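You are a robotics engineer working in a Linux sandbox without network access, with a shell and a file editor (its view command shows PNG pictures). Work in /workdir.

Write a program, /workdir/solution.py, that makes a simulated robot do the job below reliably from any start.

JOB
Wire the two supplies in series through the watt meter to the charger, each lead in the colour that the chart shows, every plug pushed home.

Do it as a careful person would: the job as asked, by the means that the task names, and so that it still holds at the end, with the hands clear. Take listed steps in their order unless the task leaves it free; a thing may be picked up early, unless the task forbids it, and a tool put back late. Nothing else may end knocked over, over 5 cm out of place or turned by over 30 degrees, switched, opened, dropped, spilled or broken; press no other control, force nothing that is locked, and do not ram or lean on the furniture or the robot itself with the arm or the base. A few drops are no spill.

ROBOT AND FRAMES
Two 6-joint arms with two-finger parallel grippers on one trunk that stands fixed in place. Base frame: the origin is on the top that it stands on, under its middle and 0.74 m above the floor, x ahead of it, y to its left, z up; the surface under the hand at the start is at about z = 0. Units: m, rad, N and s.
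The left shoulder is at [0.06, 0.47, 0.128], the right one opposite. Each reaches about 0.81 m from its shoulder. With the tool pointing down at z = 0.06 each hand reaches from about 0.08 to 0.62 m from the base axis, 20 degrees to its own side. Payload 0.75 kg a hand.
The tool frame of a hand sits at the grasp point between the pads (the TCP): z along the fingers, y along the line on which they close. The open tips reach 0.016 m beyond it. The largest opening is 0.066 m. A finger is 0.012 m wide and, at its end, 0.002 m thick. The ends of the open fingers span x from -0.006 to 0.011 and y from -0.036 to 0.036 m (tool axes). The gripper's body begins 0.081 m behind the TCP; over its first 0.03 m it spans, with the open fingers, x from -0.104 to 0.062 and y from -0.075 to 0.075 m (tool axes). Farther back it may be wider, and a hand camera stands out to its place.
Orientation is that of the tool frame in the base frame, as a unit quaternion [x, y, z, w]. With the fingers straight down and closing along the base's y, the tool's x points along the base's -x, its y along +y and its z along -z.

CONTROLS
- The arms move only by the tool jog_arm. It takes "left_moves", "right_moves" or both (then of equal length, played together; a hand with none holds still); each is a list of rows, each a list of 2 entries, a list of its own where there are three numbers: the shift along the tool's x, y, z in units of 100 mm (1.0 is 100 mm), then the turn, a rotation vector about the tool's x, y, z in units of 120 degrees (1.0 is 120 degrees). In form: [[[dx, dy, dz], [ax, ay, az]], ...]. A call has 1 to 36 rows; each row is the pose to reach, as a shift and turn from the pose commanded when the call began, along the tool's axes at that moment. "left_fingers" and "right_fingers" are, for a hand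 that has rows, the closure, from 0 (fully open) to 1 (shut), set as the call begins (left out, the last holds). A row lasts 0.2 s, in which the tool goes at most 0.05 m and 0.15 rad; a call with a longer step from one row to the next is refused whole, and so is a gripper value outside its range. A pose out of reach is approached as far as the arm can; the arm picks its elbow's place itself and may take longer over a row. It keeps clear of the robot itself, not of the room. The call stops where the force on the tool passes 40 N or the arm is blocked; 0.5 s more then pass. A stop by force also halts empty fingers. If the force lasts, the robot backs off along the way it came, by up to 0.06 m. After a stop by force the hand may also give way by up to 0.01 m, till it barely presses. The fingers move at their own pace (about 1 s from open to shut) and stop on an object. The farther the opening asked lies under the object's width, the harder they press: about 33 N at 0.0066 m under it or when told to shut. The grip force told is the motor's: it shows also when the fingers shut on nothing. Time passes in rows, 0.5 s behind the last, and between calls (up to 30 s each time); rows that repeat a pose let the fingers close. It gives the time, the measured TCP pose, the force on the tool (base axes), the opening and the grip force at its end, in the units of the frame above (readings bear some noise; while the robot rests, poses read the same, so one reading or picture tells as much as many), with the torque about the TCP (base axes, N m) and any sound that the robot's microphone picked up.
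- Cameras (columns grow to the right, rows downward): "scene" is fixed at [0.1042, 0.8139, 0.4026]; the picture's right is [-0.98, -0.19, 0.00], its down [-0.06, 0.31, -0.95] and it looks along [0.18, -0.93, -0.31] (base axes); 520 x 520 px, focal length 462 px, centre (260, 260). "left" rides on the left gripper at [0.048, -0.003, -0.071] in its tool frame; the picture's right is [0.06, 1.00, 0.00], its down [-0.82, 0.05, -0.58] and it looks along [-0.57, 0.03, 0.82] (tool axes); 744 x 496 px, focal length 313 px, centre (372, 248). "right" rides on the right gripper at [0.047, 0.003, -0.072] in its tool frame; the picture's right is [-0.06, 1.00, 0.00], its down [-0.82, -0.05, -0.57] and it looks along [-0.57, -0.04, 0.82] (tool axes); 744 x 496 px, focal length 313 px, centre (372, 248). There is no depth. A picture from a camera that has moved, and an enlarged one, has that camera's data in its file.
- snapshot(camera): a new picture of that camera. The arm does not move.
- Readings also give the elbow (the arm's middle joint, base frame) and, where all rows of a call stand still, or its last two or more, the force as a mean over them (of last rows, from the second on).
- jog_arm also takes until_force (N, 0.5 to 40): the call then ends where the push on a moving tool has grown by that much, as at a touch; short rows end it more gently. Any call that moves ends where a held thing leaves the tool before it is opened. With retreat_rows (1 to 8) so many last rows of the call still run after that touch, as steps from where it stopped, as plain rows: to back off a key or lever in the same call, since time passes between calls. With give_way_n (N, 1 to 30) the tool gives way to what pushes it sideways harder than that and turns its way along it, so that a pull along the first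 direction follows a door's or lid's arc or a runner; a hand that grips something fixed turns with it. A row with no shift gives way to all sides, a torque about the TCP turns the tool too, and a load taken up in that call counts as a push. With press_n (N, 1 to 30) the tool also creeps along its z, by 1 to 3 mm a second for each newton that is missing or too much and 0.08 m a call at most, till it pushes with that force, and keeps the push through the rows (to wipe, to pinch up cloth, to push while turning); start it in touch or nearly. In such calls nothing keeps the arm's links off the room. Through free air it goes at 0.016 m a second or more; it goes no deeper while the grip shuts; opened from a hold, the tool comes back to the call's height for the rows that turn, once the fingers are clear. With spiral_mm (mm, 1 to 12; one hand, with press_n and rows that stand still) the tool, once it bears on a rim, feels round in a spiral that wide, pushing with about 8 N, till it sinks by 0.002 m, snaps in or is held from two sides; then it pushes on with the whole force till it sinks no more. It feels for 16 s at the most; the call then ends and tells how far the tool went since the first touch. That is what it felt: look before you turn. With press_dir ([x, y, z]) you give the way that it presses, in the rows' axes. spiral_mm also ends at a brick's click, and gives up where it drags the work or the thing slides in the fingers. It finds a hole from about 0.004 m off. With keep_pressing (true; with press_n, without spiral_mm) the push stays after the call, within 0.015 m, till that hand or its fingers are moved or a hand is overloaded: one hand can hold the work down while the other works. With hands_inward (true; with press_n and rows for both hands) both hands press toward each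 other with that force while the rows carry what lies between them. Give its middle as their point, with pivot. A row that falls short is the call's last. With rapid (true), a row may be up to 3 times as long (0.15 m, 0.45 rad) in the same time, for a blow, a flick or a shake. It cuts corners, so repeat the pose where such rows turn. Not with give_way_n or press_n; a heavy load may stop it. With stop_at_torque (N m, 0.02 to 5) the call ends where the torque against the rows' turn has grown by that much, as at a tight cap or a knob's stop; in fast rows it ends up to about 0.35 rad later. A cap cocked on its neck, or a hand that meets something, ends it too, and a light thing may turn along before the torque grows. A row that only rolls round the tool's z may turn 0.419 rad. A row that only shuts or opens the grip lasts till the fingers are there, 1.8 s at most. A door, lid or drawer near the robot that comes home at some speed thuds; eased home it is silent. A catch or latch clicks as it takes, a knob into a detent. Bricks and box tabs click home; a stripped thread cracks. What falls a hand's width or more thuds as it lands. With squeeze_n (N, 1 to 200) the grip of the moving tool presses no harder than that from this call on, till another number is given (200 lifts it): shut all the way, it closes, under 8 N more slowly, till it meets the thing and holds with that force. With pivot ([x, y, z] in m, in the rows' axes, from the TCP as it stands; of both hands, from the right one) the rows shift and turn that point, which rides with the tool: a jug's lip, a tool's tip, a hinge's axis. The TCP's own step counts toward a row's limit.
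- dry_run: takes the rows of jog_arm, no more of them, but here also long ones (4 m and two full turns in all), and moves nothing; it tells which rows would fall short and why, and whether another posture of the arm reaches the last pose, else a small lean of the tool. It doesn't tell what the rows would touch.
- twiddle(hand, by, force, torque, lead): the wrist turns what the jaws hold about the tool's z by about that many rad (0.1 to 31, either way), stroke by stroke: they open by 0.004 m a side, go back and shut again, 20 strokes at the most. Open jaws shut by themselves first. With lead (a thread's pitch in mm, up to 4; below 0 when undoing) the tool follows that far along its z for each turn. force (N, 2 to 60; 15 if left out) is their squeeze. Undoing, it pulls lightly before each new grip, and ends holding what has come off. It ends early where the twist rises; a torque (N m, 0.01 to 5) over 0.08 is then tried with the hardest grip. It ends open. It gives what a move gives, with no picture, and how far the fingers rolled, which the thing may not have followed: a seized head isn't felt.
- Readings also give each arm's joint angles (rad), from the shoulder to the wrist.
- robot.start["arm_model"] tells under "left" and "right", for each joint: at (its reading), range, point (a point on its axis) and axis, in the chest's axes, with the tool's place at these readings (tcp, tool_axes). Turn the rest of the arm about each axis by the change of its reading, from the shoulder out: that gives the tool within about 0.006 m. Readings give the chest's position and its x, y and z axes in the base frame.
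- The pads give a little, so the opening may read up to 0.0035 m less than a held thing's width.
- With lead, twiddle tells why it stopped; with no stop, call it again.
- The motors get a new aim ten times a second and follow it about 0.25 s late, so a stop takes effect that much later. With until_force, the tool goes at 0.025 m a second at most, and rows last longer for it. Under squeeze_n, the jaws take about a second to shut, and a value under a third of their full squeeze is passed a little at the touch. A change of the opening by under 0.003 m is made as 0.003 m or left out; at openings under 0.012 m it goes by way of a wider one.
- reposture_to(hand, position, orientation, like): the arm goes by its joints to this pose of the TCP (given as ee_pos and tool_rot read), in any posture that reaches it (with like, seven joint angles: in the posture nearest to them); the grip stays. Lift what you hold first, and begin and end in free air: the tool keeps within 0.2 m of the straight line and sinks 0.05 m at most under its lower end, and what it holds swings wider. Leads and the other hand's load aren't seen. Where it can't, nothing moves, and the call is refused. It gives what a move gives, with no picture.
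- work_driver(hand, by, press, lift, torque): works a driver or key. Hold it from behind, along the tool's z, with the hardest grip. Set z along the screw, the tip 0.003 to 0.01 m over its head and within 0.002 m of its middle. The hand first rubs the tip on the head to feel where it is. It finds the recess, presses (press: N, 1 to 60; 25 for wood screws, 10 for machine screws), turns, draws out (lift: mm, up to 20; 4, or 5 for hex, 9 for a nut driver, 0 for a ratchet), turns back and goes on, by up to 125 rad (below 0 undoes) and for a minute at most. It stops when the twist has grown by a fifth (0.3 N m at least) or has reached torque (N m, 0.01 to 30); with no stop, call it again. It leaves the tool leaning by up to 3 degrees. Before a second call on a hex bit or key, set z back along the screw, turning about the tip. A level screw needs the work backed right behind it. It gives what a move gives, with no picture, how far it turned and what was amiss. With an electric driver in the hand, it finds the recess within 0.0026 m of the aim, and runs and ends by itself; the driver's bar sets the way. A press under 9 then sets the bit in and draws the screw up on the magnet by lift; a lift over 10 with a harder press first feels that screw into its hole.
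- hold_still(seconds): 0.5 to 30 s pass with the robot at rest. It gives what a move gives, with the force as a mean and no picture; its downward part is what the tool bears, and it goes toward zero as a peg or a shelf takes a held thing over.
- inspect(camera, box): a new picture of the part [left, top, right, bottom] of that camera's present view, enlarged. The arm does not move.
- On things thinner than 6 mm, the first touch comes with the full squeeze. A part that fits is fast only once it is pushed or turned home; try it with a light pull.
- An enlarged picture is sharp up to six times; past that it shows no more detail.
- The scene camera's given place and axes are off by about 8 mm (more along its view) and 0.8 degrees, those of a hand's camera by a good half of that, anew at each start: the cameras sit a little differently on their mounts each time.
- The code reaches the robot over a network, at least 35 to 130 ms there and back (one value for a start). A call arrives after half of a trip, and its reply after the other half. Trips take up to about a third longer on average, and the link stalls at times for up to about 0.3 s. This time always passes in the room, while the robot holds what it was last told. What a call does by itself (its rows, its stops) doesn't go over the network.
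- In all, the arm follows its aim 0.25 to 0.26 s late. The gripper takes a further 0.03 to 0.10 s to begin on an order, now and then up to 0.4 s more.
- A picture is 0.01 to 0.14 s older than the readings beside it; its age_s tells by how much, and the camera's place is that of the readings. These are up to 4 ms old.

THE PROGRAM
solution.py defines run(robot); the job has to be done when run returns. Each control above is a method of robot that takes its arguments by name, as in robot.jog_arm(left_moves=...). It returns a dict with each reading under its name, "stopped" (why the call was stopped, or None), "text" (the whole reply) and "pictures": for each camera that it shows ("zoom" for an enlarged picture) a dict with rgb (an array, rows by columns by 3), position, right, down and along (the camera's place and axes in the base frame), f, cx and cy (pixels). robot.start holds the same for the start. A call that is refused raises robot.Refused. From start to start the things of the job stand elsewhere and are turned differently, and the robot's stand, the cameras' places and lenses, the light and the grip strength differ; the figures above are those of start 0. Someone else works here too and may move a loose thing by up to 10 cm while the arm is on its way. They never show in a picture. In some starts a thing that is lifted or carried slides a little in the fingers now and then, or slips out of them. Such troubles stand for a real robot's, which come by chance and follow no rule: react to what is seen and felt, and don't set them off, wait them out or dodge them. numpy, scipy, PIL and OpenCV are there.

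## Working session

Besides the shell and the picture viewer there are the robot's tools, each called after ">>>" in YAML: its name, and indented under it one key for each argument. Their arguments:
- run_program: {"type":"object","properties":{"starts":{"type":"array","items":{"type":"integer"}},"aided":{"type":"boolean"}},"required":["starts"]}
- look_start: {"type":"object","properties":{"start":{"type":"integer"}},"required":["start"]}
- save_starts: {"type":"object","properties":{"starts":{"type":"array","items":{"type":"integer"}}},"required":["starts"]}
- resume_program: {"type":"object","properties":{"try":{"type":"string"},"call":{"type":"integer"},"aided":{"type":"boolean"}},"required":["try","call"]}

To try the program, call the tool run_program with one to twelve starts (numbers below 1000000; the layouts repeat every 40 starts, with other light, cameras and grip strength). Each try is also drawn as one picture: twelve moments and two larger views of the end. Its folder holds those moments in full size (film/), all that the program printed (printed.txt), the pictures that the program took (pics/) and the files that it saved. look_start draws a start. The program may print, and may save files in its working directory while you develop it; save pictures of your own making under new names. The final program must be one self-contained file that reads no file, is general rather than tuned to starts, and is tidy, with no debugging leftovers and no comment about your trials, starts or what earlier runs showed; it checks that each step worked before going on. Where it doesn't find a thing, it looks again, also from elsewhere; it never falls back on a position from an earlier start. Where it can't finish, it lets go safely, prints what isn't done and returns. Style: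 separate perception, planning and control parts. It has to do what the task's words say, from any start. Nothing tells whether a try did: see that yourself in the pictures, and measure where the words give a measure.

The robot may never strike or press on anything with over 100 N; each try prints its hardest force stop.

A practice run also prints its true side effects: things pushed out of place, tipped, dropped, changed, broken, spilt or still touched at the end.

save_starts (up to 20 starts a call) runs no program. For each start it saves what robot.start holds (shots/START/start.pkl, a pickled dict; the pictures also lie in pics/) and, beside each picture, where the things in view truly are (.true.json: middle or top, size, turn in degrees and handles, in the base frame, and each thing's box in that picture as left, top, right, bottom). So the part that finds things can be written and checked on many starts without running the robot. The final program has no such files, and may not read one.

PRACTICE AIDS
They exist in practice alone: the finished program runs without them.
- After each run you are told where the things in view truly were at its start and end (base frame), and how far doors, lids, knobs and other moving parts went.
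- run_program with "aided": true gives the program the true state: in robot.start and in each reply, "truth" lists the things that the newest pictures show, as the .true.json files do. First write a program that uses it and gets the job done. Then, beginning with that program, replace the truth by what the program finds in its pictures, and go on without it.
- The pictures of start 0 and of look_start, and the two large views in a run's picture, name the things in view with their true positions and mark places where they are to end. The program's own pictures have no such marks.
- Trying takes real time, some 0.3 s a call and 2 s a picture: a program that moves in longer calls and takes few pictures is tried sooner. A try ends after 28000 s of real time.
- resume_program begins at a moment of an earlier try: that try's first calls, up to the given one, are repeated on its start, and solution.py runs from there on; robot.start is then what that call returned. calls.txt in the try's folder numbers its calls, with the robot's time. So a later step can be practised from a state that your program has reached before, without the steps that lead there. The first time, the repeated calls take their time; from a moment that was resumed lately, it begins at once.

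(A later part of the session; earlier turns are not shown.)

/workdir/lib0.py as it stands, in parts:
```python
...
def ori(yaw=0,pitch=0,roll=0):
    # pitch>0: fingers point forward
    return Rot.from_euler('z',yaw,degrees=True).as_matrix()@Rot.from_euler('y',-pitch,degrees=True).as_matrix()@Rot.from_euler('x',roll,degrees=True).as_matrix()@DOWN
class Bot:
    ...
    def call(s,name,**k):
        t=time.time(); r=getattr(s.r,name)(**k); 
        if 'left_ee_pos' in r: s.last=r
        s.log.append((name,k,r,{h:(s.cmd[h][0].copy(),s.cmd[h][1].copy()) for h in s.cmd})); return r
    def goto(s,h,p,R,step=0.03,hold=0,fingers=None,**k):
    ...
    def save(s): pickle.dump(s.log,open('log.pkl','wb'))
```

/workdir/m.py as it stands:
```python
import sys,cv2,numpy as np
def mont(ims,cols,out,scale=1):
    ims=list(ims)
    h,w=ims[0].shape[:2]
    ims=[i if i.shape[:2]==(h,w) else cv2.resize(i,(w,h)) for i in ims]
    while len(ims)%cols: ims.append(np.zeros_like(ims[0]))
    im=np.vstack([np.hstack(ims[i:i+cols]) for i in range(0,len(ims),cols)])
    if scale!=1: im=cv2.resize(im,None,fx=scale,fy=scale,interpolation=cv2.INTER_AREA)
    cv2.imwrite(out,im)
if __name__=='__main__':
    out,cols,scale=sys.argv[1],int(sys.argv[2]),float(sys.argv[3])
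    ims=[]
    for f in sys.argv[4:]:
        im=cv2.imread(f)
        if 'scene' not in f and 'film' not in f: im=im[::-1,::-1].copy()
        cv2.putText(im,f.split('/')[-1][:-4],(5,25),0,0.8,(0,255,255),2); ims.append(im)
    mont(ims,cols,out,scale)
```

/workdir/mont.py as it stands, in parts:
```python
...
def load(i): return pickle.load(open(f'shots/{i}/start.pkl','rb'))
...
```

```bash
cd /workdir; cut -c1-200 runs/006_start0/printed.txt | head -70
```

```text
right t=1.8 cmd [ 0.25 -0.3   0.22] err mm [1.6 1.7 0.4] deg [ 0.3 -0.2 -0.2] F [3.3, 3.2, 2.2] open 0.066 None
left t=3.5 cmd [0.2736 0.1445 0.08  ] err mm [ 1.8 -2.1  4.8] deg [-0.8 -0.3 -0.1] F [0.2, -0.9, 2.7] open 0.036 None
left t=4.5 cmd [0.2736 0.1445 0.04  ] err mm [ 3.2 -3.1  5.7] deg [-0.6 -0.5 -0. ] F [0.3, -0.8, 2.9] open 0.036 None
left t=5.4 cmd [0.2736 0.1445 0.016 ] err mm [ 3.3 -3.5  5.8] deg [-0.7 -0.5  0. ] F [1.0, -0.3, 3.2] open 0.036 None
left t=7.6 cmd [0.2736 0.1445 0.016 ] err mm [ 4.1 -3.6  4.2] deg [-0.7 -0.8  0. ] F [-0.2, -1.4, 4.8] open 0.0119 None
left t=8.6 cmd [0.2736 0.1445 0.055 ] err mm [ 0.8  2.1 -6.8] deg [0.9 0.  0.3] F [-0.3, 0.3, -4.4] open 0.0119 None
left t=10.0 cmd [0.32  0.24  0.052] err mm [ 3.2 -3.8 -1.1] deg [0.1 0.2 0.3] F [4.4, -4.3, -2.4] open 0.0119 None
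   plug [0.33, 0.235, 0.038] 1.0 90 [0.031, 0.045]
left t=11.2 cmd [0.3415 0.249  0.052 ] err mm [-0.  -0.7  0.8] deg [-0.1  0.1  0.1] F [-4.7, 3.2, -0.7] open 0.0119 None
   plug [0.349, 0.247, 0.039] 1.0 91 [0.032, 0.046]
left t=12.4 cmd [0.344 0.246 0.051] err mm [-0.3  0.3  0.5] deg [-0.1  0.2  0. ] F [-4.0, 3.5, -0.2] open 0.0119 None
   plug [0.351, 0.245, 0.038] 1.0 91 [0.031, 0.045]
left t=13.6 cmd [0.3445 0.2451 0.051 ] err mm [0.5 0.  1.3] deg [-0.2  0.1  0.1] F [-3.7, 4.3, 0.5] open 0.0119 None
   plug [0.352, 0.244, 0.039] 1.0 91 [0.032, 0.046]
left t=14.9 cmd [0.344  0.2451 0.05  ] err mm [ 1.  -0.2  2.3] deg [-0.2  0.1  0.1] F [-1.4, 2.1, 1.7] open 0.0119 None
   plug [0.352, 0.244, 0.039] 1.0 91 [0.032, 0.046]
left t=16.1 cmd [0.3435 0.2451 0.049 ] err mm [ 1.1 -0.7  2.9] deg [-0.3  0.1  0.1] F [-2.4, 1.6, 2.5] open 0.0119 None
left t=17.0 cmd [0.3475 0.2451 0.049 ] err mm [-2.8 -1.2  1.1] deg [-0.3  0.1 -0. ] F [-5.1, 3.3, 1.9] open 0.0119 None
   plug [0.352, 0.243, 0.037] 1.0 91 [0.03, 0.044]
    [] [0.05, 0.0, 0.03]
left t=17.8 cmd [0.3515 0.2451 0.049 ] err mm [-6.5 -1.7  0. ] deg [-0.2  0.4 -0.2] F [-8.7, 4.1, 0.8] open 0.0119 None
   plug [0.352, 0.242, 0.035] 1.0 90 [0.029, 0.042]
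    [] [-0.01, -0.09, 0.05]
left t=18.6 cmd [0.3555 0.2451 0.049 ] err mm [-10.5  -2.7  -0.9] deg [ 0.1  0.9 -0.3] F [-11.0, 4.7, 2.1] open 0.0118 None
   plug [0.352, 0.241, 0.035] 1.0 90 [0.028, 0.041]
    [] [-0.04, -0.09, 0.06]
left t=19.4 cmd [0.3595 0.2451 0.049 ] err mm [-14.4  -3.6  -2.4] deg [ 0.3  1.6 -0.4] F [-16.3, 7.1, 2.3] open 0.0118 None
   plug [0.352, 0.24, 0.033] 1.0 89 [0.026, 0.04]
    [] [-0.06, -0.12, 0.09]
left t=20.3 cmd [0.3635 0.2451 0.049 ] err mm [-18.3  -4.8  -3.6] deg [ 0.5  1.9 -0.8] F [-20.2, 6.8, 2.8] open 0.0118 None
   plug [0.352, 0.239, 0.032] 0.0 89 [0.024, 0.039]
    [] [-0.09, -0.12, 0.09]
left t=21.1 cmd [0.3675 0.2451 0.049 ] err mm [-22.1  -6.   -4.7] deg [ 0.6  2.4 -0.8] F [-23.1, 8.5, 3.4] open 0.0118 None
   plug [0.352, 0.238, 0.031] 0.0 88 [0.023, 0.038]
    [] [-0.02, -0.15, 0.11]
left t=21.9 cmd [0.3715 0.2451 0.049 ] err mm [-26.3  -7.1  -6. ] deg [ 0.8  2.8 -1. ] F [-27.1, 8.9, 5.8] open 0.0118 None
   plug [0.352, 0.237, 0.029] 0.0 88 [0.022, 0.037]
    [] [-0.01, -0.16, 0.13]
left t=22.7 cmd [0.3755 0.2451 0.049 ] err mm [-30.   -7.6  -7.9] deg [ 1.1  3.3 -1.3] F [-29.9, 9.9, 4.2] open 0.0119 None
   plug [0.352, 0.236, 0.028] 0.0 89 [0.021, 0.035]
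    [] [-0.03, -0.16, 0.15]
left t=23.6 cmd [0.3795 0.2451 0.049 ] err mm [-33.5  -8.4  -9.3] deg [ 1.2  3.7 -1.4] F [-33.0, 10.5, 4.4] open 0.0119 None
   plug [0.352, 0.236, 0.027] 0.0 91 [0.02, 0.034]
    [] [-0.03, -0.12, 0.14]
left t=24.4 cmd [0.3835 0.2451 0.049 ] err mm [-37.3  -8.8 -11.1] deg [ 1.5  4.3 -1.6] F [-34.6, 12.5, 4.1] open 0.012 None
   plug [0.352, 0.235, 0.025] 0.0 93 [0.017, 0.033]
    [] [-0.03, -0.12, 0.16]
left t=25.3 cmd [0.3875 0.2451 0.049 ] err mm [-38.   -8.6 -13.4] deg [ 1.7  4.9 -1.8] F [-34.2, 8.9, 0.8] open 0.012 None
   plug [0.355, 0.235, 0.024] 0.0 97 [0.014, 0.034]
    [] [0.19, 0.29, 0.18]
left t=26.1 cmd [0.3915 0.2451 0.049 ] err mm [-37.2  -9.1 -13.9] deg [ 1.6  4.7 -1.7] F [-30.8, 8.9, 0.4] open 0.0119 None
   plug [0.359, 0.235, 0.024] -1.0 100 [0.012, 0.035]
    [] [0.22, 0.29, 0.19]
left t=26.9 cmd [0.3955 0.2451 0.049 ] err mm [-34.2  -9.9 -12.5] deg [ 1.2  4.4 -1.5] F [-24.0, 6.2, -3.1] open 0.012 None
   plug [0.366, 0.234, 0.026] -1.0 106 [0.012, 0.04]
    [] [0.12, 0.39, 0.2]
left t=27.8 cmd [0.3885 0.2451 0.049 ] err mm [-22.9 -10.1 -10.7] deg [ 0.9  3.7 -0.9] F [-13.1, -2.9, 0.3] open 0.0118 None
   plug [0.37, 0.234, 0.028] 0.0 107 [0.013, 0.043]
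left t=28.6 cmd [0.3815 0.2451 0.049 ] err mm [-16.  -10.  -11.2] deg [ 0.7  2.9 -1.2] F [-3.2, -8.3, -4.7] open 0.0118 None
   plug [0.37, 0.234, 0.028] 0.0 108 [0.013, 0.043]
left t=29.5 cmd [0.3745 0.2451 0.049 ] err mm [-8.7 -7.1 -6. ] deg [ 0.4  1.6 -1. ] F [1.4, -6.4, -3.0] open 0.0118 None
   plug [0.37, 0.237, 0.033] 0.0 109 [0.017, 0.048]
left t=30.3 cmd [0.3675 0.2451 0.049 ] err mm [-1.7 -4.3 -2.4] deg [ 0.1  0.6 -0.5] F [6.0, -5.2, -2.6] open 0.0118 None
   plug [0.371, 0.24, 0.037] 0.0 110 [0.021, 0.053]
left t=31.1 cmd [0.3605 0.2451 0.049 ] err mm [ 1.6 -0.7 -3.4] deg [0.  0.5 0.3] F [6.5, -4.3, -1.3] open 0.0118 None
   plug [0.367, 0.243, 0.036] 1.0 110 [0.02, 0.052]
left t=32.0 cmd [0.3535 0.2451 0.049 ] err mm [ 1.2 -0.7 -2.6] deg [0.  0.5 0.3] F [5.8, -4.7, -2.5] open 0.0118 None
   plug [0.359, 0.243, 0.037] 1.0 111 [0.021, 0.053]
left t=32.9 cmd [0.3465 0.2451 0.049 ] err mm [ 2.1 -1.5 -1. ] deg [-0.1  0.3  0.1] F [6.4, -3.9, -2.7] open 0.0118 None
   plug [0.353, 0.242, 0.038] 1.0 111 [0.022, 0.054]
```

```bash
cd /workdir; ls runs/006_start0/pics/*.png | xargs -n1 basename | tr '\n' ' '; python3 - <<'EOF'
import cv2,glob
from m import mont
fs=sorted(glob.glob('runs/006_start0/pics/*.png'))[3:]
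ims=[]
for i in (2,3,9,10,11,12):
    im=cv2.imread(fs[i])[::-1,::-1]
    if 'left' in fs[i] and i>3: im=cv2.resize(im[166:326,252:492],(744,496),interpolation=cv2.INTER_CUBIC)
    im=im.copy(); cv2.putText(im,fs[i][-12:],(5,25),0,0.8,(0,255,255),2); ims.append(im)
mont(ims,3,'tmp/a.png',0.8)
EOF
```

```text
000_left.png 000_right.png 000_scene.png 003_left.png 005_left.png 008_left.png 010_left.png 013_left.png 016_left.png 018_left.png 020_left.png 022_left.png 024_zoom.png 027_left.png 029_left.png 031_left.png 033_left.png 035_left.png 037_left.png 040_left.png 042_left.png 044_left.png 046_left.png 048_left.png 050_left.png 053_left.png 054_zoom.png 056_left.png 058_left.png 060_left.png 062_left.png 064_left.png 067_left.png 069_left.png 071_left.png 073_left.png 075_left.png 
```

View /workdir/tmp/a.png

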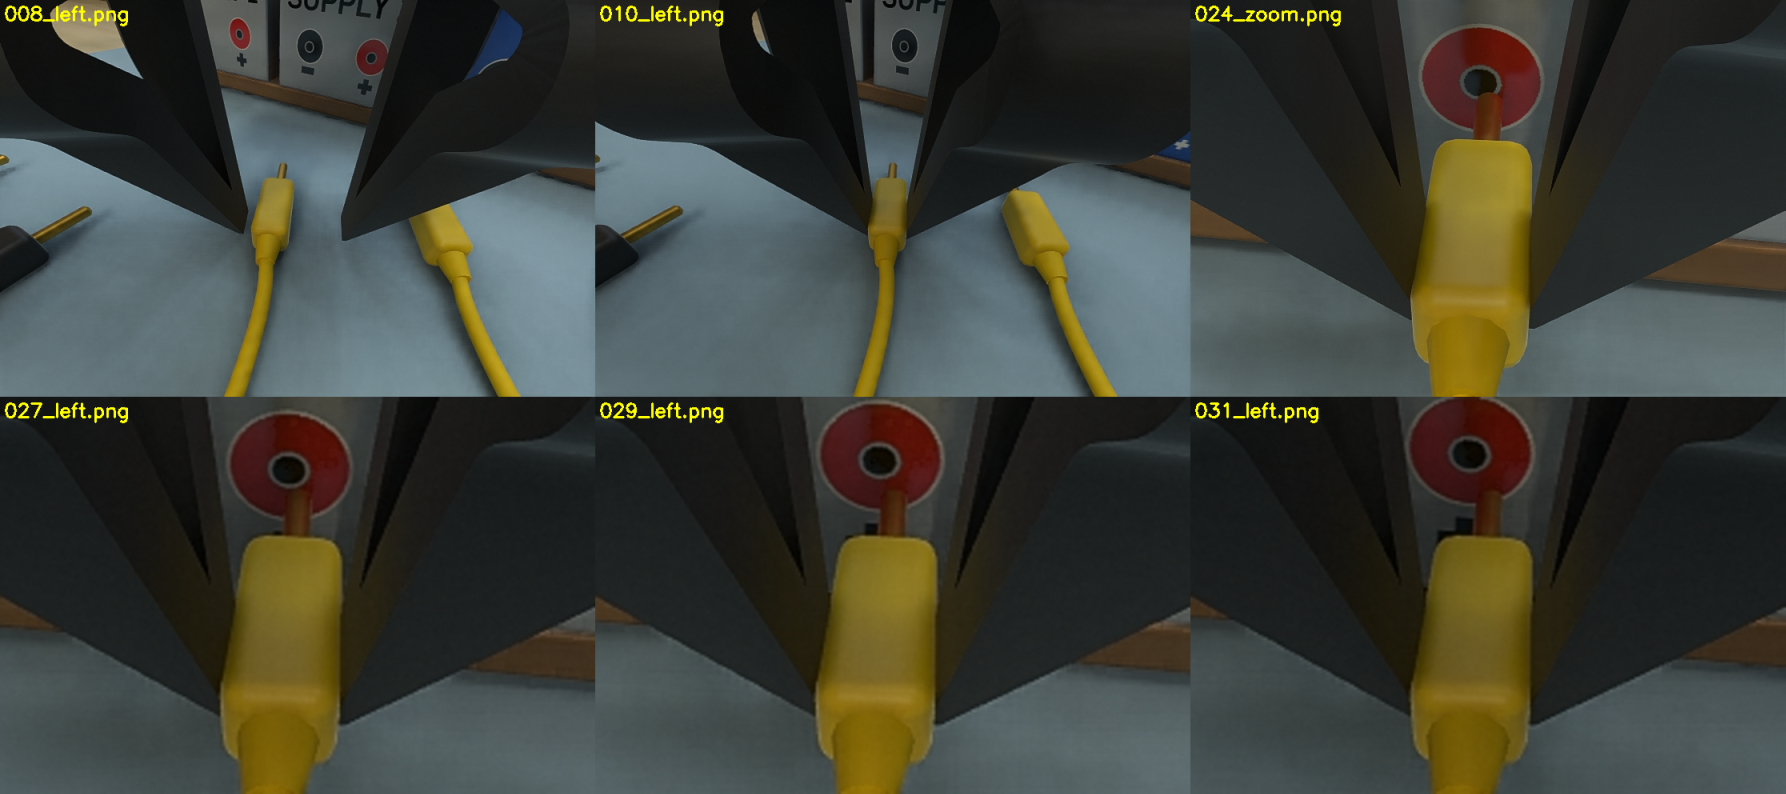

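```bash
cd /workdir
cat > kin.py <<'EOF'
import numpy as np
from scipy.spatial.transform import Rotation as Rot
IDX=[0,1,3,4,5,6]
class Kin:
    def __init__(s,start,h):
        m=start['arm_model'][h]; c=np.array(start['chest position'])
        s.q0=np.array(m['at'])[IDX]; s.P=np.array(m['point'])[IDX]+c; s.A=np.array(m['axis'])[IDX]; s.A/=np.linalg.norm(s.A,axis=1)[:,None]
        s.p=np.array(m['tcp'])+c; s.R=Rot.from_matrix(np.array(m['tool_axes']).T).as_matrix(); s.rng=np.array(m['range'])[IDX]
    def fk(s,q):
        R=np.eye(3); t=np.zeros(3); Ps=[];As=[]
        for i in range(6):
            Ps.append(R@s.P[i]+t); As.append(R@s.A[i])
            r=Rot.from_rotvec(As[-1]*(q[i]-s.q0[i])).as_matrix(); R=r@R; t=r@(t-Ps[-1])+Ps[-1]
        p=R@s.p+t; As=np.array(As); J=np.vstack([np.cross(As,p-np.array(Ps)).T,As.T])
        return p,R@s.R,J
    def ik(s,p,R,q):
        q=np.array(q,float)
        for i in range(30):
            a,B,J=s.fk(q); e=np.r_[p-a,Rot.from_matrix(R@B.T).as_rotvec()]
            if abs(e).max()<1e-7: break
            d=np.linalg.solve(J.T@J+1e-6*np.eye(6),J.T@e); q+=d*min(1,0.3/abs(d).max())
        return q
EOF
cat > solution.py <<'EOF'
import sys; sys.path.insert(0,'/workdir')
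from lib0 import *
def run(robot):
    b=Bot(robot)
    b.goto('right',[0.25,-0.3,0.22],ori())
    R=ori(0,15); p=np.array([0.31,0.2,0.07])
    def hold(ts):
        for t in ts: b.call('hold_still',seconds=t)
    b.goto('left',p,R); hold([.5,.5,1,1,2,4,8])
    for d in ([.02,0,0],[0,.02,0],[0,0,.02],[-.02,0,0],[0,-.02,0],[0,0,-.02]):
        p=p+d; b.goto('left',p,R); hold([.5,.5,1,2,4])
    for d in ([.002,0,0],[0,.002,0],[0,0,.002],[-.002,0,0],[0,-.002,0],[0,0,-.002]):
        for k in range(4):
            p=p+d; b.goto('left',p,R); hold([1])
    pickle.dump(robot.start,open('start.pkl','wb'))
    b.save()
EOF
cat > an1.py <<'EOF'
import pickle,sys,numpy as np
from kin import *
np.set_printoptions(suppress=True,linewidth=200,precision=1)
st=pickle.load(open('shots/0/start.pkl','rb')); K=Kin(st,'left')
D=[]
for run in sys.argv[1:]:
  for n,k,r,c in pickle.load(open(run+'/log.pkl','rb')):
    if 'left_ee_pos' not in r or 'right_moves' in k: continue
    q=np.array(r['left_joint angles'])[IDX]; p,R,J=K.fk(q); qc=K.ik(*c['left'],q)
    tau=J.T@np.r_[r['left_wrist_force'],r['left_ft_torque']]
    D.append(np.r_[qc-q,tau])
    if run==sys.argv[1]: print(n[:4],r['time_s'],(np.array(r['left_ee_pos'])-c['left'][0])*1000,'dq',(qc-q)*1000,'tau',np.round(tau*10), 'fkerr',(p-r['left_ee_pos'])*1000)
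D=np.array(D)
for j in range(6):
    a=np.polyfit(D[:,j],D[:,6+j],1); print(j,np.round(a,2).tolist(),np.std(D[:,6+j]-np.polyval(a,D[:,j])).round(2),np.std(D[:,6+j]).round(2))
EOF
```

```text
(no output)
```

>>> run_program:
  starts: [0]

```text
start 0: the program ran to its end; ended at 149 s after 93 calls; force stops 0; side effects: none; picture: runs/007_start0/film.png
truly, at the start (base frame, m): yellow lead middle [0.201, 0.079, 0.004]; yellow banana plug middle [0.279, 0.15, 0.007], turned -65.0 degrees; yellow banana plug middle [0.306, 0.095, 0.007], turned -64.0 degrees; black lead middle [0.111, 0.238, 0.003]; black banana plug middle [0.213, 0.269, 0.007], turned -90.0 degrees; black banana plug middle [0.213, 0.207, 0.007], turned -90.0 degrees; red lead middle [0.22, -0.107, 0.003]; red banana plug middle [0.324, -0.084, 0.007], turned -94.0 degrees; red banana plug middle [0.32, -0.146, 0.007], turned -94.0 degrees; black lead middle [0.191, 0.023, 0.004]; black banana plug middle [0.298, 0.028, 0.007], turned -103.0 degrees; black banana plug middle [0.282, -0.032, 0.007], turned -104.0 degrees; red lead middle [0.15, -0.267, 0.003]; red banana plug middle [0.242, -0.215, 0.007], turned -77.0 degrees; red banana plug middle [0.256, -0.275, 0.007], turned -77.0 degrees; charging rig middle [0.467, 0.022, 0.043], turned -90.0 degrees
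truly, at the end (base frame, m): yellow lead middle [0.201, 0.079, 0.004]; yellow banana plug middle [0.279, 0.15, 0.007], turned -65.0 degrees; yellow banana plug middle [0.306, 0.095, 0.007], turned -64.0 degrees; black lead middle [0.111, 0.238, 0.003]; black banana plug middle [0.213, 0.269, 0.007], turned -90.0 degrees; black banana plug middle [0.213, 0.207, 0.007], turned -90.0 degrees; red lead middle [0.22, -0.107, 0.003]; red banana plug middle [0.324, -0.084, 0.007], turned -94.0 degrees; red banana plug middle [0.32, -0.146, 0.007], turned -94.0 degrees; black lead middle [0.191, 0.023, 0.004]; black banana plug middle [0.298, 0.028, 0.007], turned -103.0 degrees; black banana plug middle [0.282, -0.032, 0.007], turned -104.0 degrees; red lead middle [0.15, -0.267, 0.003]; red banana plug middle [0.242, -0.215, 0.007], turned -77.0 degrees; red banana plug middle [0.256, -0.275, 0.007], turned -77.0 degrees; charging rig middle [0.467, 0.022, 0.043], turned -90.0 degrees
 0.4] deg [-0.2 -0.1 -0. ] F [-4.6, 4.6, -0.4] open 0.066 None
left t=101.4 cmd [0.318 0.2   0.07 ] err mm [-2.4 -0.3  0.2] deg [-0.1  0.1 -0. ] F [-4.1, 4.1, 0.3] open 0.066 None
left t=103.7 cmd [0.318 0.202 0.07 ] err mm [-1.3 -2.5  0.9] deg [-0.2 -0.1 -0. ] F [-1.3, -1.5, 0.8] open 0.066 None
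left t=106.2 cmd [0.318 0.204 0.07 ] err mm [-0.8 -3.4  0. ] deg [-0.2 -0.1 -0. ] F [2.3, -4.1, 0.2] open 0.066 None
left t=108.5 cmd [0.318 0.206 0.07 ] err mm [-0.3 -3.8 -0.5] deg [-0.1 -0.1 -0. ] F [2.1, -5.5, -0.6] open 0.066 None
left t=110.8 cmd [0.318 0.208 0.07 ] err mm [-1.4 -4.4 -1.9] deg [0.1 0.2 0. ] F [3.7, -6.4, -1.8] open 0.066 None
left t=113.1 cmd [0.318 0.208 0.072] err mm [-0.4 -2.7 -2.9] deg [0.1 0.2 0. ] F [1.9, -4.5, -2.4] open 0.066 None
left t=115.5 cmd [0.318 0.208 0.074] err mm [-1.2 -1.5 -4. ] deg [ 0.2  0.3 -0.1] F [3.0, -4.3, -3.6] open 0.066 None
left t=117.9 cmd [0.318 0.208 0.076] err mm [-1.7 -0.5 -4.3] deg [0.3 0.4 0. ] F [1.8, -2.7, -2.5] open 0.066 None
left t=120.2 cmd [0.318 0.208 0.078] err mm [-2.1 -0.  -4.9] deg [0.3 0.5 0. ] F [0.9, -1.8, -3.7] open 0.066 None
left t=122.5 cmd [0.316 0.208 0.078] err mm [ 0.3 -0.3 -3.4] deg [0.2 0.3 0.1] F [3.4, -4.4, -2.5] open 0.066 None
left t=124.8 cmd [0.314 0.208 0.078] err mm [ 2.1 -0.2 -2.2] deg [0.1 0.2 0.1] F [5.5, -4.6, -1.0] open 0.066 None
left t=127.1 cmd [0.312 0.208 0.078] err mm [ 2.9 -0.1 -2.2] deg [0.1 0.2 0.1] F [4.9, -4.1, -1.0] open 0.066 None
left t=129.4 cmd [0.31  0.208 0.078] err mm [ 1.9 -0.9 -2. ] deg [-0.   0.2  0.1] F [4.9, -5.2, -2.3] open 0.066 None
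left t=131.7 cmd [0.31  0.206 0.078] err mm [ 0.3  0.1 -2.1] deg [0.  0.2 0. ] F [2.0, -1.8, -2.2] open 0.066 None
left t=134.0 cmd [0.31  0.204 0.078] err mm [-0.2  1.8 -1.9] deg [0.1 0.3 0. ] F [-0.9, 2.5, -1.8] open 0.066 None
left t=136.3 cmd [0.31  0.202 0.078] err mm [-0.6  2.1 -0.4] deg [-0.   0.2  0.1] F [-2.1, 4.4, -1.1] open 0.066 None
left t=138.7 cmd [0.31  0.2   0.078] err mm [-1.1  2.   1. ] deg [-0.2  0.1  0.1] F [-3.3, 5.9, -0.1] open 0.066 None
left t=141.0 cmd [0.31  0.2   0.076] err mm [-0.1  1.   1.6] deg [-0.3  0.1 -0. ] F [-2.1, 3.3, 1.1] open 0.066 None
left t=143.3 cmd [0.31  0.2   0.074] err mm [0.5 0.  2.7] deg [-0.5 -0.2  0.2] F [-0.3, 2.0, 1.3] open 0.066 None
left t=145.6 cmd [0.31  0.2   0.072] err mm [ 1.1 -0.8  4.2] deg [-0.6 -0.3  0. ] F [0.2, 1.5, 2.8] open 0.066 None
left t=147.9 cmd [0.31 0.2  0.07] err mm [ 1.3 -1.2  4.9] deg [-0.6 -0.3  0. ] F [0.3, 0.8, 1.3] open 0.066 None
```

```bash
cd /workdir; python3 an1.py runs/007_start0 runs/006_start0 | sed 's/fkerr.*//; s/  */ /g' | awk 'NR<=27 || NR>=44'
```

```text
jog_ 3.7 [ 1.7 -1.1 -1.8] dq [ 5. -11.3 7.7 -8.6 1.5 8.9] tau [ 3. -1. -19. -1. -11. -0.] 
hold 4.8 [ 1.6 -0.9 -2.8] dq [ 5. -9.3 4.7 -6.6 6.5 6.9] tau [ -1. -3. -17. -2. -9. -0.] 
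hold 5.8 [ 1.5 -0.8 -2.8] dq [ 5. -9.3 2.7 -6.6 6.5 6.9] tau [ 1. 0. -14. -1. -8. -0.] 
hold 7.4 [ 1.4 -0.7 -2.8] dq [ 5. -9.3 2.7 -6.6 6.5 6.9] tau [ 0. -1. -15. -2. -8. -0.] 
hold 8.9 [ 1.3 -0.6 -2.9] dq [ 5. -9.3 2.7 -6.6 6.5 6.9] tau [ 5. -2. -16. 0. -9. -0.] 
hold 11.5 [ 1.2 -0.5 -2.9] dq [ 5. -9.3 1.7 -6.6 6.5 6.9] tau [ 2. -0. -13. -1. -7. -0.] 
hold 16.0 [ 0.9 -0.2 -2.8] dq [ 5. -7.3 1.7 -6.6 6.5 6.9] tau [ 0. 4. -7. -0. -5. -0.] 
hold 24.7 [ 0.7 -0.1 -2.7] dq [ 3. -7.3 -0.3 -4.6 6.5 6.9] tau [-2. 1. -4. -1. -3. -0.] 
jog_ 25.4 [-0.1 1. 0.3] dq [ 3.5 4.9 -4.4 -5.4 4.4 6.1] tau [-5. 6. 23. 0. 11. 0.] 
hold 26.5 [0.2 0.6 0.5] dq [ 3.5 2.9 -2.4 -7.4 4.4 6.1] tau [-2. 5. 23. 2. 12. 0.] 
hold 27.6 [0.4 0.5 0.6] dq [ 3.5 2.9 -2.4 -7.4 4.4 6.1] tau [ 2. 4. 19. 3. 9. 0.] 
hold 29.1 [0.7 0.2 0.8] dq [ 3.5 2.9 -0.4 -7.4 4.4 6.1] tau [-1. 2. 18. 2. 10. 0.] 
hold 31.7 [0.9 0. 1. ] dq [ 3.5 2.9 -0.4 -7.4 4.4 6.1] tau [-1. 4. 19. 2. 10. 0.] 
hold 36.2 [ 1.1 -0.2 1.3] dq [ 3.5 1.9 1.6 -7.4 4.4 8.1] tau [-1. -0. 11. 2. 6. 1.] 
jog_ 37.0 [ 1. -3.4 -2.4] dq [ -2.4 -15.2 13.4 -5.1 -1.2 1.2] tau [ 5. 2. -20. 1. -13. 0.] 
hold 38.0 [ 0.7 -3. -2.6] dq [ -0.4 -15.2 9.4 -5.1 0.8 1.2] tau [ 7. 2. -19. 1. -12. 0.] 
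hold 39.1 [ 0.7 -3. -2.6] dq [ -0.4 -15.2 9.4 -5.1 0.8 3.2] tau [ 1. 3. -13. -0. -8. 1.] 
hold 40.6 [ 0.6 -2.9 -2.5] dq [ -0.4 -13.2 9.4 -7.1 0.8 3.2] tau [ 5. 7. -12. 1. -10. 0.] 
hold 43.2 [ 0.6 -2.7 -2.4] dq [ -0.4 -13.2 9.4 -7.1 0.8 3.2] tau [ 3. 2. -13. 0. -9. 1.] 
hold 47.7 [ 0.6 -2.4 -2.3] dq [ -0.4 -11.2 7.4 -7.1 2.8 3.2] tau [ 5. 2. -7. 1. -5. 0.] 
jog_ 48.5 [-2.6 1.1 -8.6] dq [ -0.4 -14.8 -11.5 -5. 12.2 -1.9] tau [ 2. 15. 11. 2. 0. 0.] 
hold 49.5 [-2.9 1.3 -7.4] dq [ -0.4 -10.8 -11.5 -5. 8.2 0.1] tau [ 0. 14. 9. 1. -1. 0.] 
hold 50.6 [-2.8 1.2 -7.2] dq [ -0.4 -10.8 -9.5 -5. 8.2 0.1] tau [-0. 18. 15. 2. 1. 0.] 
hold 52.1 [-2.5 0.9 -6.8] dq [ -0.4 -10.8 -9.5 -5. 8.2 0.1] tau [ 3. 14. 8. 2. -2. 1.] 
hold 54.7 [-2. 0.8 -6.2] dq [-0.4 -8.8 -7.5 -5. 8.2 0.1] tau [-1. 12. 6. 1. -1. 0.] 
hold 59.2 [-1.7 0.6 -5.3] dq [ 0.6 -8.8 -6.5 -5. 6.2 0.1] tau [-1. 8. 0. 0. -4. 1.] 
jog_ 60.0 [ 4.4 -1.2 -3.2] dq [ 11.9 -18.2 10. -7.9 9.7 15.5] tau [ 0. 1. -17. -2. -12. -0.] 
hold 93.7 [ 3.5 -1.4 2.5] dq [ 7. -0.3 7.7 -3.6 3.5 6.9] tau [ -5. -10. -7. -3. 1. -1.] 
jog_ 94.5 [ 1.5 -1.3 1.9] dq [ 2.2 3.2 3.1 -2.6 3.4 1.4] tau [-0. -6. 3. 0. 5. -0.] 
hold 96.0 [ 1.5 -1.3 1.8] dq [ 2.2 3.2 3.1 -2.6 3.4 1.4] tau [-1. -2. 3. 0. 3. 0.] 
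jog_ 96.8 [-0.7 -1.2 0.8] dq [-2.6 2.6 0.6 -1.6 3.4 -4. ] tau [ 0. 3. 18. 2. 10. 1.] 
hold 98.4 [-0.5 -1.3 0.7] dq [-2.6 0.6 0.6 -1.6 1.4 -2. ] tau [ 3. 0. 16. 4. 9. 1.] 
jog_ 99.1 [-2. -0.9 0.4] dq [-6.3 4.1 -4.1 -0.6 1.5 -3.5] tau [ 0. 5. 23. 3. 12. 1.] 
hold 100.7 [-1.8 -1. 0.6] dq [-6.3 3.1 -2.1 -0.6 1.5 -3.5] tau [ 1. 4. 19. 3. 10. 0.] 
jog_ 101.4 [-2.4 -0.3 0.2] dq [-5. 4.6 -6.7 -0.6 1.5 -3.9] tau [-0. 3. 20. 2. 11. 0.] 
hold 103.0 [-1.9 -1. 0.7] dq [-5. 4.6 -3.7 -0.6 1.5 -3.9] tau [-1. 3. 20. 2. 11. 1.] 
jog_ 103.7 [-1.3 -2.5 0.9] dq [-7.6 0. 2.4 -0.4 -0.8 -5.2] tau [ 7. -3. -3. 3. -1. 0.] 
hold 105.4 [-1.2 -2.4 0.8] dq [-5.6 0. 2.4 -0.4 1.2 -5.2] tau [ 4. -2. -1. 2. 0. 1.] 
jog_ 106.2 [-0.8 -3.4 0. ] dq [-7.2 -4.6 5.4 -0.1 -0. -7.6] tau [ 4. -3. -16. 0. -9. 1.] 
hold 107.7 [-0.6 -3. -0.1] dq [-5.2 -4.6 5.4 -0.1 -0. -5.6] tau [ 6. 1. -10. 2. -6. 0.] 
jog_ 108.5 [-0.3 -3.8 -0.5] dq [-7.9 -9.1 9.5 0.1 -0.3 -7. ] tau [ 7. -0. -17. 1. -10. 1.] 
hold 110.0 [-0.4 -3.6 -0.5] dq [-7.9 -9.1 7.5 0.1 -0.3 -7. ] tau [ 7. -2. -19. 1. -10. 0.] 
jog_ 110.8 [-1.4 -4.4 -1.9] dq [-11.6 -11.7 10.5 0.4 -2.5 -8.5] tau [ 6. 3. -20. 0. -13. 1.] 
hold 112.3 [-1.2 -4. -1.9] dq [ -9.6 -11.7 8.5 0.4 -2.5 -8.5] tau [ 4. 2. -20. -0. -13. 0.] 
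jog_ 113.1 [-0.4 -2.7 -2.9] dq [ -5.6 -12.3 5.4 -2. 2. -3.8] tau [ 6. 5. -11. 2. -10. 1.] 
hold 114.7 [-0.4 -2.5 -2.8] dq [ -4.6 -12.3 5.4 -2. 2. -3.8] tau [ 4. 3. -15. 0. -11. 1.] 
jog_ 115.5 [-1.2 -1.5 -4. ] dq [ -4.6 -11.9 2.2 -2.5 1.5 -5.1] tau [ 3. 9. -10. 1. -11. 1.] 
hold 117.1 [-1.2 -1.5 -3.8] dq [ -4.6 -11.9 2.2 -2.5 1.5 -5.1] tau [ 7. 10. -2. 3. -6. 1.] 
jog_ 117.9 [-1.7 -0.5 -4.3] dq [ -4.6 -10.4 -1. -1.1 1. -5.5] tau [ 2. 6. -5. 1. -6. 1.] 
hold 119.4 [-1.6 -0.5 -4.1] dq [ -4.6 -10.4 -1. -1.1 1. -5.5] tau [ 3. 11. -0. 2. -6. 0.] 
jog_ 120.2 [-2.1 -0. -4.9] dq [ -4.6 -11. -4.2 -0.6 2.5 -7.7] tau [ 2. 11. 3. 2. -4. 1.] 
hold 121.7 [-2. -0.1 -4.6] dq [ -4.6 -11. -4.2 -0.6 2.5 -7.7] tau [ 2. 9. 3. 2. -2. 1.] 
jog_ 122.5 [ 0.3 -0.3 -3.4] dq [ 0.2 -10.6 0.5 -1.6 2.5 -2.3] tau [ 2. 7. -11. -0. -9. 0.] 
hold 124.0 [ 0.2 -0.3 -3.3] dq [ 0.2 -10.6 0.5 -1.6 2.5 -2.3] tau [ -1. 3. -12. -1. -8. 0.] 
jog_ 124.8 [ 2.1 -0.2 -2.2] dq [ 4.9 -9.2 5.1 -2.6 2.6 3.1] tau [ -3. 0. -21. -3. -13. -0.] 
hold 126.3 [ 1.9 -0.1 -2.2] dq [ 4.9 -9.2 4.1 -2.6 2.6 3.1] tau [ -1. -1. -23. -3. -13. -0.] 
jog_ 127.1 [ 2.9 -0.1 -2.2] dq [ 8.7 -10.7 6.7 -3.6 2.7 6.6] tau [ -2. 1. -18. -3. -11. -1.] 
hold 128.7 [ 2.7 -0. -2.2] dq [ 8.7 -10.7 6.7 -3.6 2.7 6.6] tau [ 2. 2. -19. -2. -13. -1.] 
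jog_ 129.4 [ 1.9 -0.9 -2. ] dq [ 4.6 -11.3 6.3 -3.6 2.8 4.1] tau [ 0. 4. -18. -2. -13. -0.] 
hold 131.0 [ 1.8 -0.7 -2.1] dq [ 4.6 -9.3 6.3 -3.6 2.8 4.1] tau [ -1. 1. -21. -3. -13. -0.] 
jog_ 131.7 [ 0.3 0.1 -2.1] dq [ 3.2 -4.6 0.3 -3.9 2.9 1.5] tau [-0. 6. -3. -1. -5. -0.] 
hold 133.3 [ 0.2 -0. -2. ] dq [ 3.2 -4.6 0.3 -3.9 2.9 1.5] tau [-4. 6. -5. -2. -6. -0.] 
jog_ 134.0 [-0.2 1.8 -1.9] dq [ 4.9 0.1 -5.8 -4.1 4.1 4.9] tau [-3. 7. 13. -0. 5. -1.] 
hold 135.6 [-0.2 1.6 -1.7] dq [ 4.9 0.1 -5.8 -4.1 4.1 4.9] tau [-7. 5. 9. -3. 3. -1.] 
jog_ 136.3 [-0.6 2.1 -0.4] dq [ 3.4 4.8 -6.8 -4.4 2.2 3.3] tau [-5. 6. 19. -0. 9. -0.] 
hold 137.9 [-0.5 1.8 -0.2] dq [ 3.4 4.8 -6.8 -4.4 2.2 3.3] tau [-6. 6. 21. 0. 10. -0.] 
jog_ 138.7 [-1.1 2. 1. ] dq [ 3. 9.5 -5.9 -4.6 1.4 3.6] tau [-5. 3. 23. 0. 12. -0.] 
hold 140.2 [-1. 1.8 0.8] dq [ 3. 7.5 -5.9 -2.6 1.4 3.6] tau [-6. 6. 22. 1. 12. 0.] 
jog_ 141.0 [-0.1 1. 1.6] dq [ 3. 8. -2.7 -4.1 -0.1 3.9] tau [-2. -1. 11. 0. 8. -0.] 
hold 142.5 [-0.1 0.8 1.7] dq [ 2. 8. -2.7 -4.1 -0.1 3.9] tau [-5. -4. 7. -2. 7. -1.] 
jog_ 143.3 [0.5 0. 2.7] dq [ 2. 7.5 0.4 -3.6 0.4 1.2] tau [-4. -3. 4. -1. 5. -0.] 
hold 144.8 [ 0.7 -0.4 2.2] dq [ 2. 6.5 0.4 -1.6 2.4 1.2] tau [-1. -9. -3. -1. 2. -0.] 
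jog_ 145.6 [ 1.1 -0.8 4.2] dq [ 2. 10.1 3.6 -3.1 -1.1 3.6] tau [-4. -9. -4. -2. 2. -0.] 
hold 147.2 [ 1. -0.7 4. ] dq [ 2. 8.1 3.6 -3.1 -1.1 3.6] tau [ 1. -7. -4. -1. 1. -1.] 
jog_ 147.9 [ 1.3 -1.2 4.9] dq [ 2. 9.7 6.7 -4.6 -3.5 5.9] tau [-3. -3. -1. -1. 2. -1.] 
hold 149.5 [ 1.2 -1.1 4.7] dq [ 2. 9.7 6.7 -4.6 -3.5 5.9] tau [ 2. -8. -4. -0. 1. -1.] 
0 [-63.96, 0.11] 0.32 1.17
1 [-25.72, 0.19] 0.74 0.77
2 [-236.22, 0.58] 1.05 2.97
3 [-57.5, -0.23] 0.31 0.66
4 [-106.02, 0.11] 1.08 1.6
5 [-7.27, 0.02] 0.04 0.06
```

```bash
cd /workdir
python3 - <<'EOF'
import pickle,numpy as np,cv2
from scipy.spatial.transform import Rotation as Rot
np.set_printoptions(suppress=True,linewidth=200,precision=3)
A=[];Q=[]
for i in range(40):
    s=pickle.load(open(f'shots/{i}/start.pkl','rb'))
    for h in('left','right'):
        p=s['pictures'][h]; R=Rot.from_quat(s[h+'_tool_rot']).as_matrix()
        A.append(np.r_[R.T@(p['position']-s[h+'_ee_pos']),R.T@p['along'],R.T@p['right'],p['f'],p['rgb'].shape[:2],p['rgb'].mean()])
    Q.append(np.r_[s['left_ee_pos'],s['right_ee_pos'],s['arm_model']['left']['point'][1],s['chest position']])
A=np.array(A);print(A.min(0),A.max(0),A.std(0),sep='\n'); Q=np.array(Q); print(Q.min(0),Q.max(0),sep='\n')
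a=cv2.imread('runs/005_start0/pics/105_zoom.png')[::-1,::-1]
b=cv2.imread('runs/005_start0/pics/102_zoom.png')[::-1,::-1]
cv2.imwrite('tmp/a.png',np.hstack([cv2.resize(a[380:496,180:480],None,fx=4,fy=4,interpolation=cv2.INTER_CUBIC),cv2.resize((b[80:390,250:450]*1.6).clip(0,255).astype('u1'),(300,464))]))
EOF
```

```text
[  0.045  -0.004  -0.072  -0.576  -0.037   0.817  -0.063   0.998  -0.003 312.6   496.    744.     71.311]
[  0.049   0.005  -0.067  -0.572   0.036   0.82    0.063   0.998   0.003 312.6   496.    744.    133.559]
[ 0.001  0.003  0.001  0.001  0.034  0.001  0.06   0.     0.001  0.     0.     0.    13.354]
[ 0.27   0.06   0.239  0.264 -0.47   0.202  0.06   0.47   0.    -0.    -0.     0.128]
[ 0.355  0.425  0.311  0.395 -0.037  0.31   0.06   0.47   0.     0.     0.     0.128]
```

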